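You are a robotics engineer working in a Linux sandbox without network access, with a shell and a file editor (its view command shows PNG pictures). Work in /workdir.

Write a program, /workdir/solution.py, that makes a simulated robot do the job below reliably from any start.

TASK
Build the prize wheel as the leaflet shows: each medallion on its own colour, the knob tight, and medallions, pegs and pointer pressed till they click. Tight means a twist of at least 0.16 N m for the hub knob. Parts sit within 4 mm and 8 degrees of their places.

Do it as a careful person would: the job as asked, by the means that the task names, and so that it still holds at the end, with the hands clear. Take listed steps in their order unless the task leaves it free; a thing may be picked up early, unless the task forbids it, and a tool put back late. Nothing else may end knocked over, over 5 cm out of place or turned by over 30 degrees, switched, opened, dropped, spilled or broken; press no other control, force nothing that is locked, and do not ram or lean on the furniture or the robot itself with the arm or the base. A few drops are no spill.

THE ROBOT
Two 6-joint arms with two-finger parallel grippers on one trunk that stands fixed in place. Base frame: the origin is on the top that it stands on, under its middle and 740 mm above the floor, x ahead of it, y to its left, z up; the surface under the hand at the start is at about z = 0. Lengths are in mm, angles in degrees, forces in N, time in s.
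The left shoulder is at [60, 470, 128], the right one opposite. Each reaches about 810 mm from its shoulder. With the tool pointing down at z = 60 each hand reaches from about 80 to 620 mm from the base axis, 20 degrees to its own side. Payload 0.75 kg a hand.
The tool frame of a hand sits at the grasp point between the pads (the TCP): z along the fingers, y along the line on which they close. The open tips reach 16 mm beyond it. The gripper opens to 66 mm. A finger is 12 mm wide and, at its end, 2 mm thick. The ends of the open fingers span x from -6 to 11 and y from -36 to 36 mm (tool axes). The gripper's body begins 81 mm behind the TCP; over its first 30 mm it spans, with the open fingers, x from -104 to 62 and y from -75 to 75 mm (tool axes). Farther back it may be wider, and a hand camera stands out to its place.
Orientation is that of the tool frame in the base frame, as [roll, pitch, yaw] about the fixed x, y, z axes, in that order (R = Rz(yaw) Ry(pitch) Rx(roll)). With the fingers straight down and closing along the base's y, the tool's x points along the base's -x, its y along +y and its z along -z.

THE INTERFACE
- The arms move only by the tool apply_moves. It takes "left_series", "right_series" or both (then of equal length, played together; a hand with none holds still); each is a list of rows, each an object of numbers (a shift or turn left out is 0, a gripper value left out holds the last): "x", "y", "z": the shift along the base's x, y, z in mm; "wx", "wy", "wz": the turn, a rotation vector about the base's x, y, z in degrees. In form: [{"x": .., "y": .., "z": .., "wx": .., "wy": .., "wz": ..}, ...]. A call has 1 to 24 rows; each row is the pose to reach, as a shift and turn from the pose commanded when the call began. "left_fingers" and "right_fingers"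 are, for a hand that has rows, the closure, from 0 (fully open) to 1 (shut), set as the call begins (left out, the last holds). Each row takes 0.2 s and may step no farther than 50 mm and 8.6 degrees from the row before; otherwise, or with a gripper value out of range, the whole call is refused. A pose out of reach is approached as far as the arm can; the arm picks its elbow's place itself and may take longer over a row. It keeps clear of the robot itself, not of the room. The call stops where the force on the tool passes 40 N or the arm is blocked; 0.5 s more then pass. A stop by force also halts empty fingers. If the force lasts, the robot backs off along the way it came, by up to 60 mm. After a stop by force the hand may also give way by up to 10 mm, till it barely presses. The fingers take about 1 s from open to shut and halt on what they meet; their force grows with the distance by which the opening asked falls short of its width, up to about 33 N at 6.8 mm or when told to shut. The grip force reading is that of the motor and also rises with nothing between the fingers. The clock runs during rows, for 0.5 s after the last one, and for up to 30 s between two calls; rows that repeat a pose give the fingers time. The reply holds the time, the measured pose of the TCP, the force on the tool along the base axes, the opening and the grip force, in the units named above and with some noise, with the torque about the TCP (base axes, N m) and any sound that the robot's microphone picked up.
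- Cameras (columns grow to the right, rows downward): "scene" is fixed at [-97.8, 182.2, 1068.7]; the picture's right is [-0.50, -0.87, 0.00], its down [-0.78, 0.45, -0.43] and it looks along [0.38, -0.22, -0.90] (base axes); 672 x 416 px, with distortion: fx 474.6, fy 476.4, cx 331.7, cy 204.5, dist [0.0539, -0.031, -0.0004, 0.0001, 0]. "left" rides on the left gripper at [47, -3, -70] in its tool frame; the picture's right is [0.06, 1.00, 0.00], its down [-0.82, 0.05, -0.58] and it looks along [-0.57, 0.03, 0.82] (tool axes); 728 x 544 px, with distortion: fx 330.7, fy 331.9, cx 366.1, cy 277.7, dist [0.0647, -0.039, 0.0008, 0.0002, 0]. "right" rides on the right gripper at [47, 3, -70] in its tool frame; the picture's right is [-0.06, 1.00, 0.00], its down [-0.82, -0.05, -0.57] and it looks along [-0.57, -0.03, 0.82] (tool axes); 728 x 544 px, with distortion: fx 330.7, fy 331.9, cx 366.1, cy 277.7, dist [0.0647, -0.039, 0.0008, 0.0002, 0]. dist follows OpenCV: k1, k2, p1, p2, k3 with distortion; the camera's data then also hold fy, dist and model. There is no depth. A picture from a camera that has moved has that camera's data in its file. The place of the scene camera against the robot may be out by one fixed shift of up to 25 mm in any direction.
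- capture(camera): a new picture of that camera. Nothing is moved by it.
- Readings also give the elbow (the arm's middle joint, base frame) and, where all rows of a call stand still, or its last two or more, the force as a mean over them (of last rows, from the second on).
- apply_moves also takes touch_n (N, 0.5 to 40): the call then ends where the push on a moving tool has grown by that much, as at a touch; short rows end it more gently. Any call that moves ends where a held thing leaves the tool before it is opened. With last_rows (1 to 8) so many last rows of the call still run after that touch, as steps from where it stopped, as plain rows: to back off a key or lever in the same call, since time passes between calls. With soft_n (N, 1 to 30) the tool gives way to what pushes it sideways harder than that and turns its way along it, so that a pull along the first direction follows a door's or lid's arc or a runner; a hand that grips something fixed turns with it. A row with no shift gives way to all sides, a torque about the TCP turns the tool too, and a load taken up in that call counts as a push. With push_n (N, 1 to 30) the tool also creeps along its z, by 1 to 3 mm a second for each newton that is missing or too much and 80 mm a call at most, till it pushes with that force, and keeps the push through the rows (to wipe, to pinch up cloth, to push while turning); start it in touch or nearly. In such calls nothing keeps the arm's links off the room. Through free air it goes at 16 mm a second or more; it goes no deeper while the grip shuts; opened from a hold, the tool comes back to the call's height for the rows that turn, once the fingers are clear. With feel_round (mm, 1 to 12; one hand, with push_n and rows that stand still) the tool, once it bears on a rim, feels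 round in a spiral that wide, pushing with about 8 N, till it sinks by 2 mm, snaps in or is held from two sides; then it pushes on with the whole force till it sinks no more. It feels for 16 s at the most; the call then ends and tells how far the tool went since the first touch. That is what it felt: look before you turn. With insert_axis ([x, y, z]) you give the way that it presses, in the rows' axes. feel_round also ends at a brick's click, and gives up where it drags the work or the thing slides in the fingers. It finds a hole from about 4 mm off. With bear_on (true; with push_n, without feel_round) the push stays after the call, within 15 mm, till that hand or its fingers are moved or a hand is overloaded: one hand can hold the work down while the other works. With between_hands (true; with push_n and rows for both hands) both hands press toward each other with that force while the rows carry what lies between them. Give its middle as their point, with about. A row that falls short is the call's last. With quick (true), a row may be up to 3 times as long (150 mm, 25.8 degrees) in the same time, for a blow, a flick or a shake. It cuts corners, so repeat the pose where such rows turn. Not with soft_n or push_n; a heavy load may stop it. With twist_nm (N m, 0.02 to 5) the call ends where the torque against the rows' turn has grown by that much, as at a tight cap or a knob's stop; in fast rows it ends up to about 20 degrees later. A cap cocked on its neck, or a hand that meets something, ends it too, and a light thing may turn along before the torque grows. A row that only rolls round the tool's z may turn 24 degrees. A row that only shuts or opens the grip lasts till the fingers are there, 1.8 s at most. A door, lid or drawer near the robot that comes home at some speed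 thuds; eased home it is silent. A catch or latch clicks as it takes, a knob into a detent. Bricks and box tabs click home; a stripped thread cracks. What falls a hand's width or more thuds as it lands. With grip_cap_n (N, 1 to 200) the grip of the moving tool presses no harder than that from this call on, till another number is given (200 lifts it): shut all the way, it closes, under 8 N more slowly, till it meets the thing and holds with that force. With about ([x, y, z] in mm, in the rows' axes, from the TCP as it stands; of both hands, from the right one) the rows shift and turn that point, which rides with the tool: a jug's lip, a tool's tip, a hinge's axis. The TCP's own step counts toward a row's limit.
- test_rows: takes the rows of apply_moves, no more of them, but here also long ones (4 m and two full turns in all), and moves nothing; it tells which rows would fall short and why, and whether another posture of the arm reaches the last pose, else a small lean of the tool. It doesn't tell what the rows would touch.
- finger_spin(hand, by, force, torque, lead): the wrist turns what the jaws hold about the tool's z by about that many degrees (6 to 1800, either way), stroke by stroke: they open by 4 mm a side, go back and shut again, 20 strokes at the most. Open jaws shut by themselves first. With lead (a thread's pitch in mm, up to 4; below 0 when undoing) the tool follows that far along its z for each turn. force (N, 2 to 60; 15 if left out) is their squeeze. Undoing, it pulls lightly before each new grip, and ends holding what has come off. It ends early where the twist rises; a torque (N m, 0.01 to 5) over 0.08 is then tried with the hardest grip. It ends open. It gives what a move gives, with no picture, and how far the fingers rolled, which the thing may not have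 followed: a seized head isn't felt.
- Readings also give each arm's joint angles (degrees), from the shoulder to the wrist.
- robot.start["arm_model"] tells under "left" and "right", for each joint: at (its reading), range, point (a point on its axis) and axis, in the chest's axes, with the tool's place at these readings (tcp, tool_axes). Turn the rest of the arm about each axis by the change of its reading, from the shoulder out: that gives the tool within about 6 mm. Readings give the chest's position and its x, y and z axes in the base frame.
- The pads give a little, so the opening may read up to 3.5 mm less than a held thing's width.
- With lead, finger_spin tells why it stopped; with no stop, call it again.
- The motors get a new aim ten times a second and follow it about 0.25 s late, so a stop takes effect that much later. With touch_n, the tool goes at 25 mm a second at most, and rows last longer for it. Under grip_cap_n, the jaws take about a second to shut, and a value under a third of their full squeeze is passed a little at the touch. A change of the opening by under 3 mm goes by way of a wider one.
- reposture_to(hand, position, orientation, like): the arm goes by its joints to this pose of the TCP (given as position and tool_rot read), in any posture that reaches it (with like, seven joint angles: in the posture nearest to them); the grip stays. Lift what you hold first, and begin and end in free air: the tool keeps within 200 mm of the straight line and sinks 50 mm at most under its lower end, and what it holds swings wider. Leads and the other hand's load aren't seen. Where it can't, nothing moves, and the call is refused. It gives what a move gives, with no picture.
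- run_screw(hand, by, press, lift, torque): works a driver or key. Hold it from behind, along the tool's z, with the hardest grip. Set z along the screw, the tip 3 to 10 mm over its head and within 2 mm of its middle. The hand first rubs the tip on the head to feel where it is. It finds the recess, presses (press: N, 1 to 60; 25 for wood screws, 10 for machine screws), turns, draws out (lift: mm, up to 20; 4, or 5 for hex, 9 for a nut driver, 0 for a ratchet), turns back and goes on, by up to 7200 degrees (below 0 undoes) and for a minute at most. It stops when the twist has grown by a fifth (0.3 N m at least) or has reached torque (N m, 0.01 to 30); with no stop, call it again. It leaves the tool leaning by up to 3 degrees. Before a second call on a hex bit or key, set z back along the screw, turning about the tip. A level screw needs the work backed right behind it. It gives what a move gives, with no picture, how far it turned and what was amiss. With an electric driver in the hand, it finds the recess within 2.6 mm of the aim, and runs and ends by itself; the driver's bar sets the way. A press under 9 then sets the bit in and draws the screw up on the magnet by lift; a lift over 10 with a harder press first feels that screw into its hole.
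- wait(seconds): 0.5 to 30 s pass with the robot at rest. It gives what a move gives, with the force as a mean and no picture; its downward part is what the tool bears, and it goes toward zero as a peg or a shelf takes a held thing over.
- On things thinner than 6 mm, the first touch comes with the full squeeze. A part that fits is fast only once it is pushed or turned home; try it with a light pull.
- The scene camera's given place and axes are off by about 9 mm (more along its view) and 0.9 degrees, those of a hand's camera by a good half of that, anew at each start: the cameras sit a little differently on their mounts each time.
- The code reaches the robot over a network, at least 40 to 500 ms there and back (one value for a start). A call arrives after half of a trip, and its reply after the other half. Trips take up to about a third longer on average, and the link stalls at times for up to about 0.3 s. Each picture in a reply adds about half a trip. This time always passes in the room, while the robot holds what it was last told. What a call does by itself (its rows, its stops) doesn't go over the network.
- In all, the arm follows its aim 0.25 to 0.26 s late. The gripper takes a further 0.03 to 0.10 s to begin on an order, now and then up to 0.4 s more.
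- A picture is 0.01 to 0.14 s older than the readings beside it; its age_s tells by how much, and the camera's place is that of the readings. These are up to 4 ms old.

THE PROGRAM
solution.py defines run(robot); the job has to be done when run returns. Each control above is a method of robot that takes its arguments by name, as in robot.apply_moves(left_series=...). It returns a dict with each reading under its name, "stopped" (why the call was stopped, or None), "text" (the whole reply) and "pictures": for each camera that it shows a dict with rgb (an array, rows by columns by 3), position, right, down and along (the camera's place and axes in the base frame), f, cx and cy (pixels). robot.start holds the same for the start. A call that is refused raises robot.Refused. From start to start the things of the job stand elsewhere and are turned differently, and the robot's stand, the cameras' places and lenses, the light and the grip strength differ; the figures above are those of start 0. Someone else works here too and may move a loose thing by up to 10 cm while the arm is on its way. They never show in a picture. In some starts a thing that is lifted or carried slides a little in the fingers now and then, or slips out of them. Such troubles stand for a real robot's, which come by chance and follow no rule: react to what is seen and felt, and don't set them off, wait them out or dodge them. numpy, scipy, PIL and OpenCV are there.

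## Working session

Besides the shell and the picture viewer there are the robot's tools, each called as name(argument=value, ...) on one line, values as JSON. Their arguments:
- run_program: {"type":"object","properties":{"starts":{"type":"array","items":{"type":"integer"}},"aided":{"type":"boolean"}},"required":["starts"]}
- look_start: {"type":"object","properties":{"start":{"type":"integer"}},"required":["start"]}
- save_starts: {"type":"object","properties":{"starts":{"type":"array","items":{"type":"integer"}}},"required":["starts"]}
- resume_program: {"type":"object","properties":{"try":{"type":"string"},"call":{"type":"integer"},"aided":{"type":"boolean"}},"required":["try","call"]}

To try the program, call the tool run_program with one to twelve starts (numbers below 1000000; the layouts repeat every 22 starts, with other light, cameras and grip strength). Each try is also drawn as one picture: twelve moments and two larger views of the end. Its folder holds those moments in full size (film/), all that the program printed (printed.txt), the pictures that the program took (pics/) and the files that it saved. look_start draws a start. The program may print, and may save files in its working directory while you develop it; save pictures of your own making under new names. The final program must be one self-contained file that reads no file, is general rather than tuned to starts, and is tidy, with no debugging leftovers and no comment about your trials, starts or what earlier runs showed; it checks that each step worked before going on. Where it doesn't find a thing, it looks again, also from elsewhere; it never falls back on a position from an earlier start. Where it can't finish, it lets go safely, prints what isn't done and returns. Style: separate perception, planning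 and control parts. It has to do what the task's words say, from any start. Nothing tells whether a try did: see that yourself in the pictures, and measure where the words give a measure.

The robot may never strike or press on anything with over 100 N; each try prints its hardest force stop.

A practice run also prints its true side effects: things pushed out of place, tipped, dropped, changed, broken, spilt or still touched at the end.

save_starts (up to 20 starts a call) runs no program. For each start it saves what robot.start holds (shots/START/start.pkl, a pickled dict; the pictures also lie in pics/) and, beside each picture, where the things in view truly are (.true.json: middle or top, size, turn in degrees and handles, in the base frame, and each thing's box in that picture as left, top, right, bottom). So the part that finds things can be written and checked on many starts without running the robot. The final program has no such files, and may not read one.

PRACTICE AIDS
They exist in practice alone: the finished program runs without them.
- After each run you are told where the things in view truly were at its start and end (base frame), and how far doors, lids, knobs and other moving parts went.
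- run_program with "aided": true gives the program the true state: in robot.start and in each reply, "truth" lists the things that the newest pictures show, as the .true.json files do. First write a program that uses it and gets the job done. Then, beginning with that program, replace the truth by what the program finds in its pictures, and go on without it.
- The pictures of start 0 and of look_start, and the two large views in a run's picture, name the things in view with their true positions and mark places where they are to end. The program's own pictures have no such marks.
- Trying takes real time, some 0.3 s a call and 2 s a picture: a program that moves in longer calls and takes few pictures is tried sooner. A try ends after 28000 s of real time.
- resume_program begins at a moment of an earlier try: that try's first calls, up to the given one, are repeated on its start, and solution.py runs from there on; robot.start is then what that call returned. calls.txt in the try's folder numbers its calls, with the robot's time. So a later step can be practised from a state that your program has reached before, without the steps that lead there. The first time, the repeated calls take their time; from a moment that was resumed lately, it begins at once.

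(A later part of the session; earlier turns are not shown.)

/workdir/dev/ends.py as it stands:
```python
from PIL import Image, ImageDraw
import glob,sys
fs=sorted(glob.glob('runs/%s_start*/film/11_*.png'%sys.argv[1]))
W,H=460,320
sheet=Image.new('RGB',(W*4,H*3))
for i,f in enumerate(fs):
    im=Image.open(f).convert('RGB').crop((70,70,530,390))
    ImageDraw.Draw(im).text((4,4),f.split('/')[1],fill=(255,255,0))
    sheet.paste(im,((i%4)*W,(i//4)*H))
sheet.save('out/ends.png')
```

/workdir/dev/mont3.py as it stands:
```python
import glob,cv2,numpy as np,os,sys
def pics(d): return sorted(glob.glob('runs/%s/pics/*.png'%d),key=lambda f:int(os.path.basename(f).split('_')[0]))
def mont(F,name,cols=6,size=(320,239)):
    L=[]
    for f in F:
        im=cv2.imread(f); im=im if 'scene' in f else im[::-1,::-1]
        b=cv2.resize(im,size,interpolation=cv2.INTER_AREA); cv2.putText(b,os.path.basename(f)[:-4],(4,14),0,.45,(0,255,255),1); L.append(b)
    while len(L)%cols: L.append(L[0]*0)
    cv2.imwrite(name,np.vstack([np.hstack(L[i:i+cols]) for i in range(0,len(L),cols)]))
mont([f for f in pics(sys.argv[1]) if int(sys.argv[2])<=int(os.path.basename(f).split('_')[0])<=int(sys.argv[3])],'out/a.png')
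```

```bash
cd /workdir; md5sum solution.py /tmp/final_v4.py runs/065_start4409/solution.py; grep -n "open(\|pickle\|# DEV" solution.py | grep -v "is_open"; python3 dev/ends.py 065; python3 dev/mont3.py 065_start4402 0 60; cp out/a.png out/a1.png; head -12 runs/065_start4402/calls.txt; ls runs/065_start4402/film
```

```text
60903803c6c3e54951fa5c82f37dc0dc  solution.py
60903803c6c3e54951fa5c82f37dc0dc  /tmp/final_v4.py
60903803c6c3e54951fa5c82f37dc0dc  runs/065_start4409/solution.py
1 1.6 s apply_moves
2 3.5 s apply_moves
3 3.5 s capture
4 7.5 s apply_moves
5 9.7 s apply_moves
6 9.7 s capture
7 12.7 s apply_moves
8 14.8 s apply_moves
9 14.9 s capture
10 16.9 s apply_moves
11 19.0 s apply_moves
12 19.1 s capture
00_0s.png
01_50s.png
02_127s.png
03_204s.png
04_382s.png
05_556s.png
06_756s.png
07_847s.png
08_1038s.png
09_1222s.png
10_1462s.png
11_1518s.png
```

View /workdir/out/ends.png

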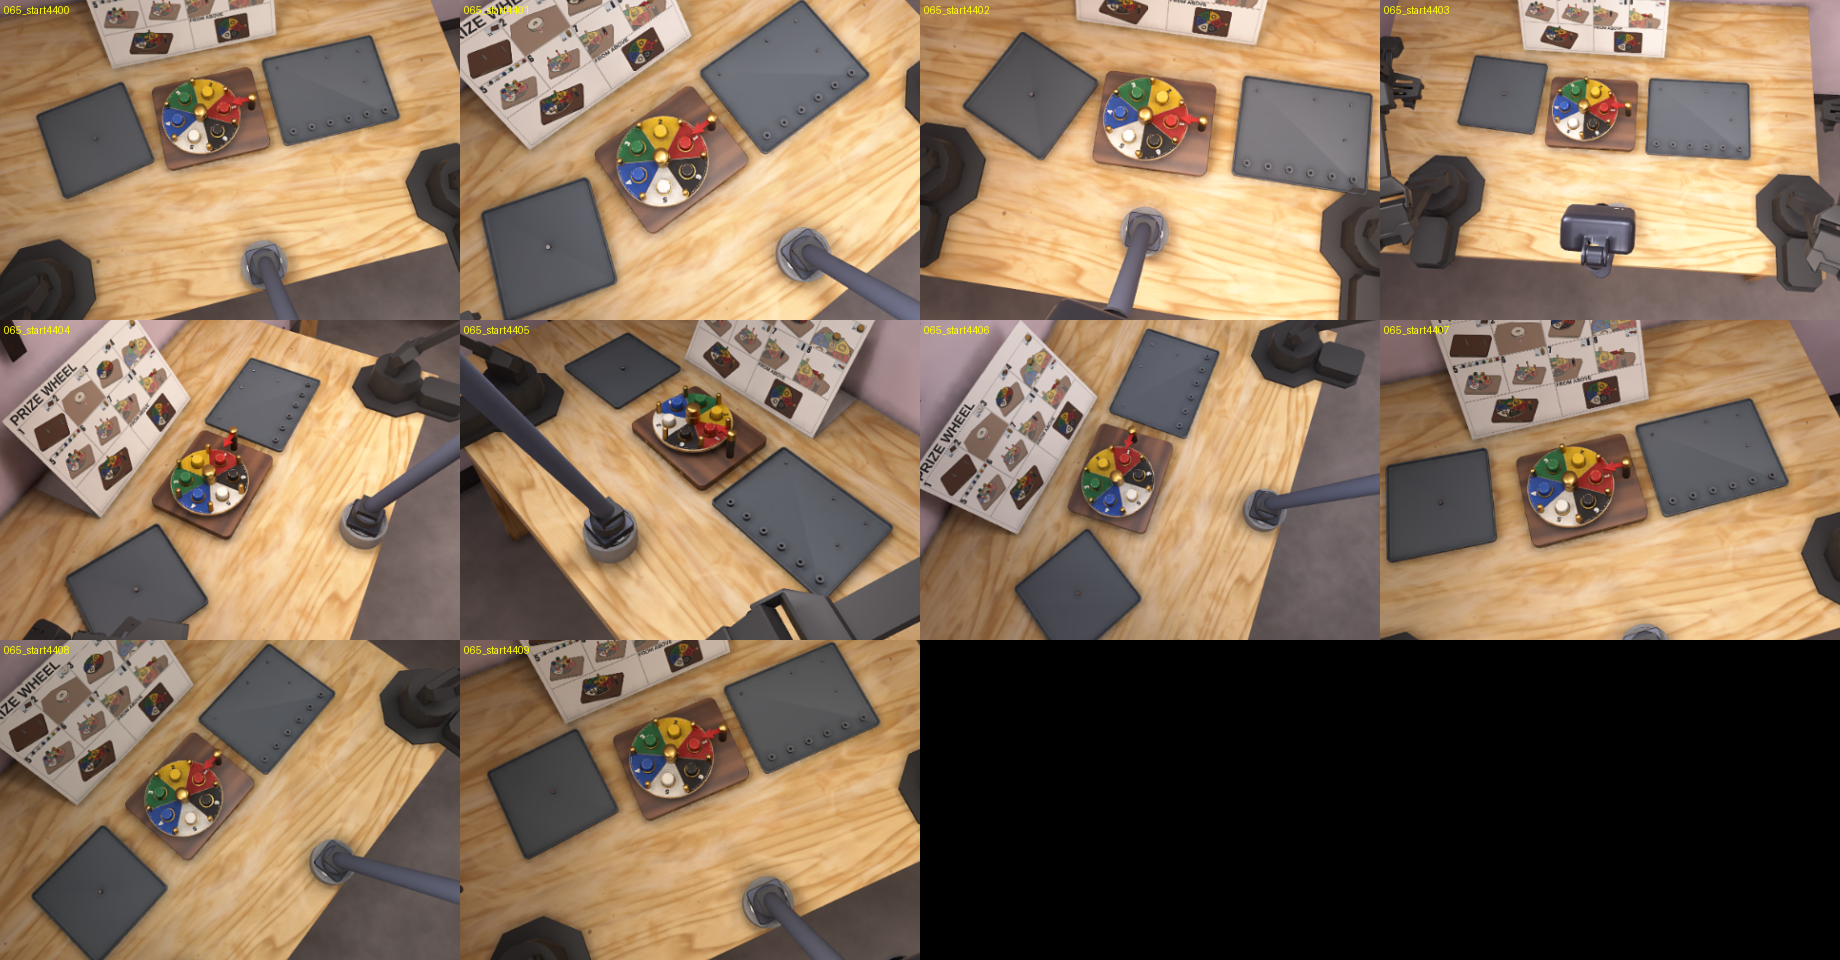

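View /workdir/out/a1.png

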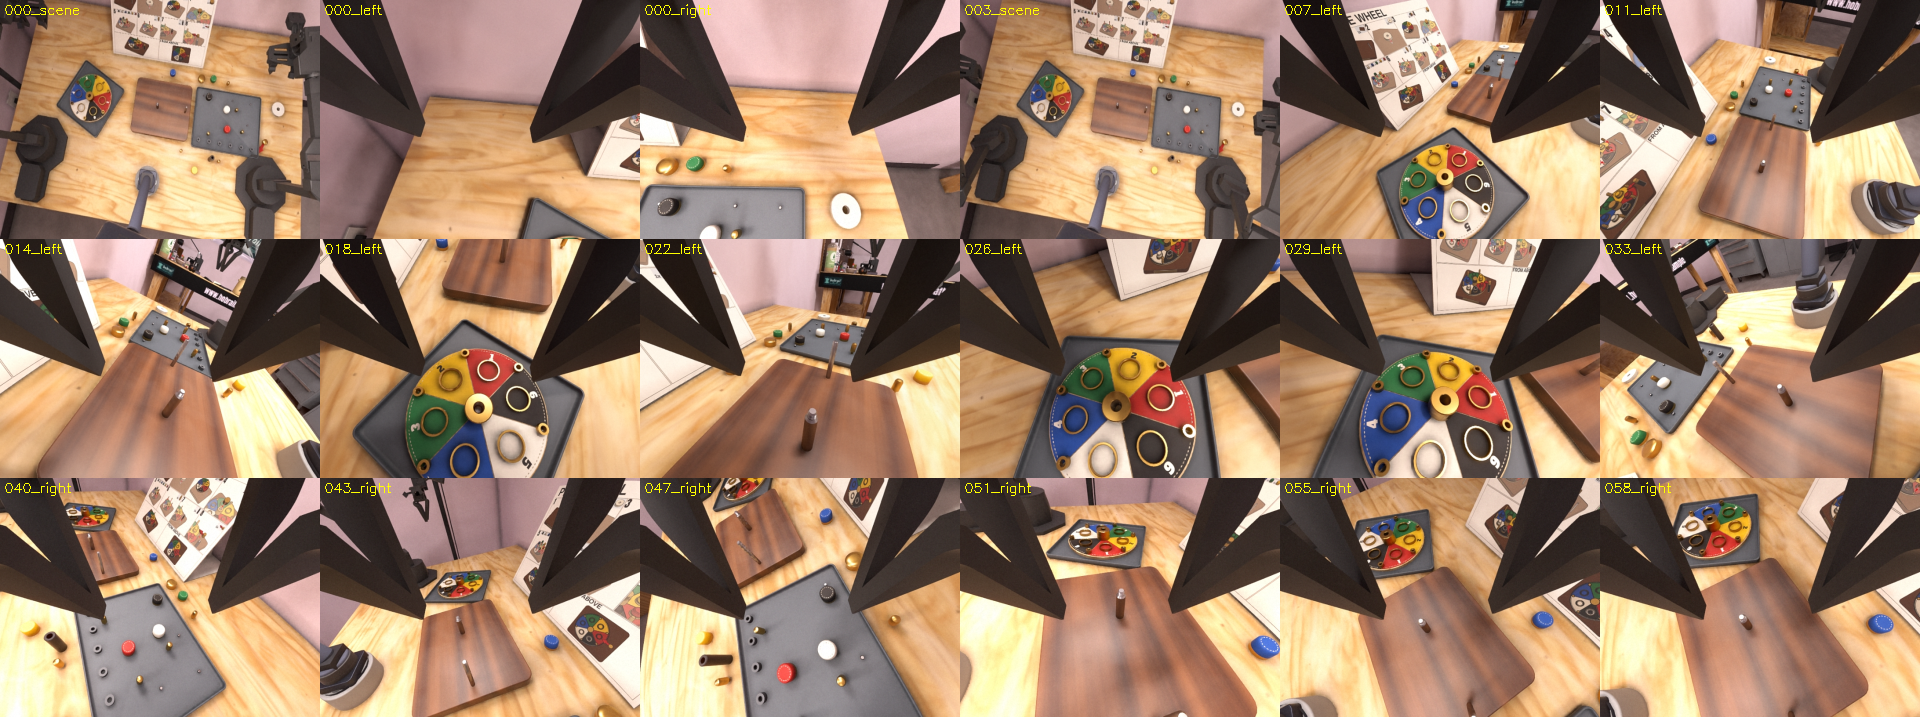

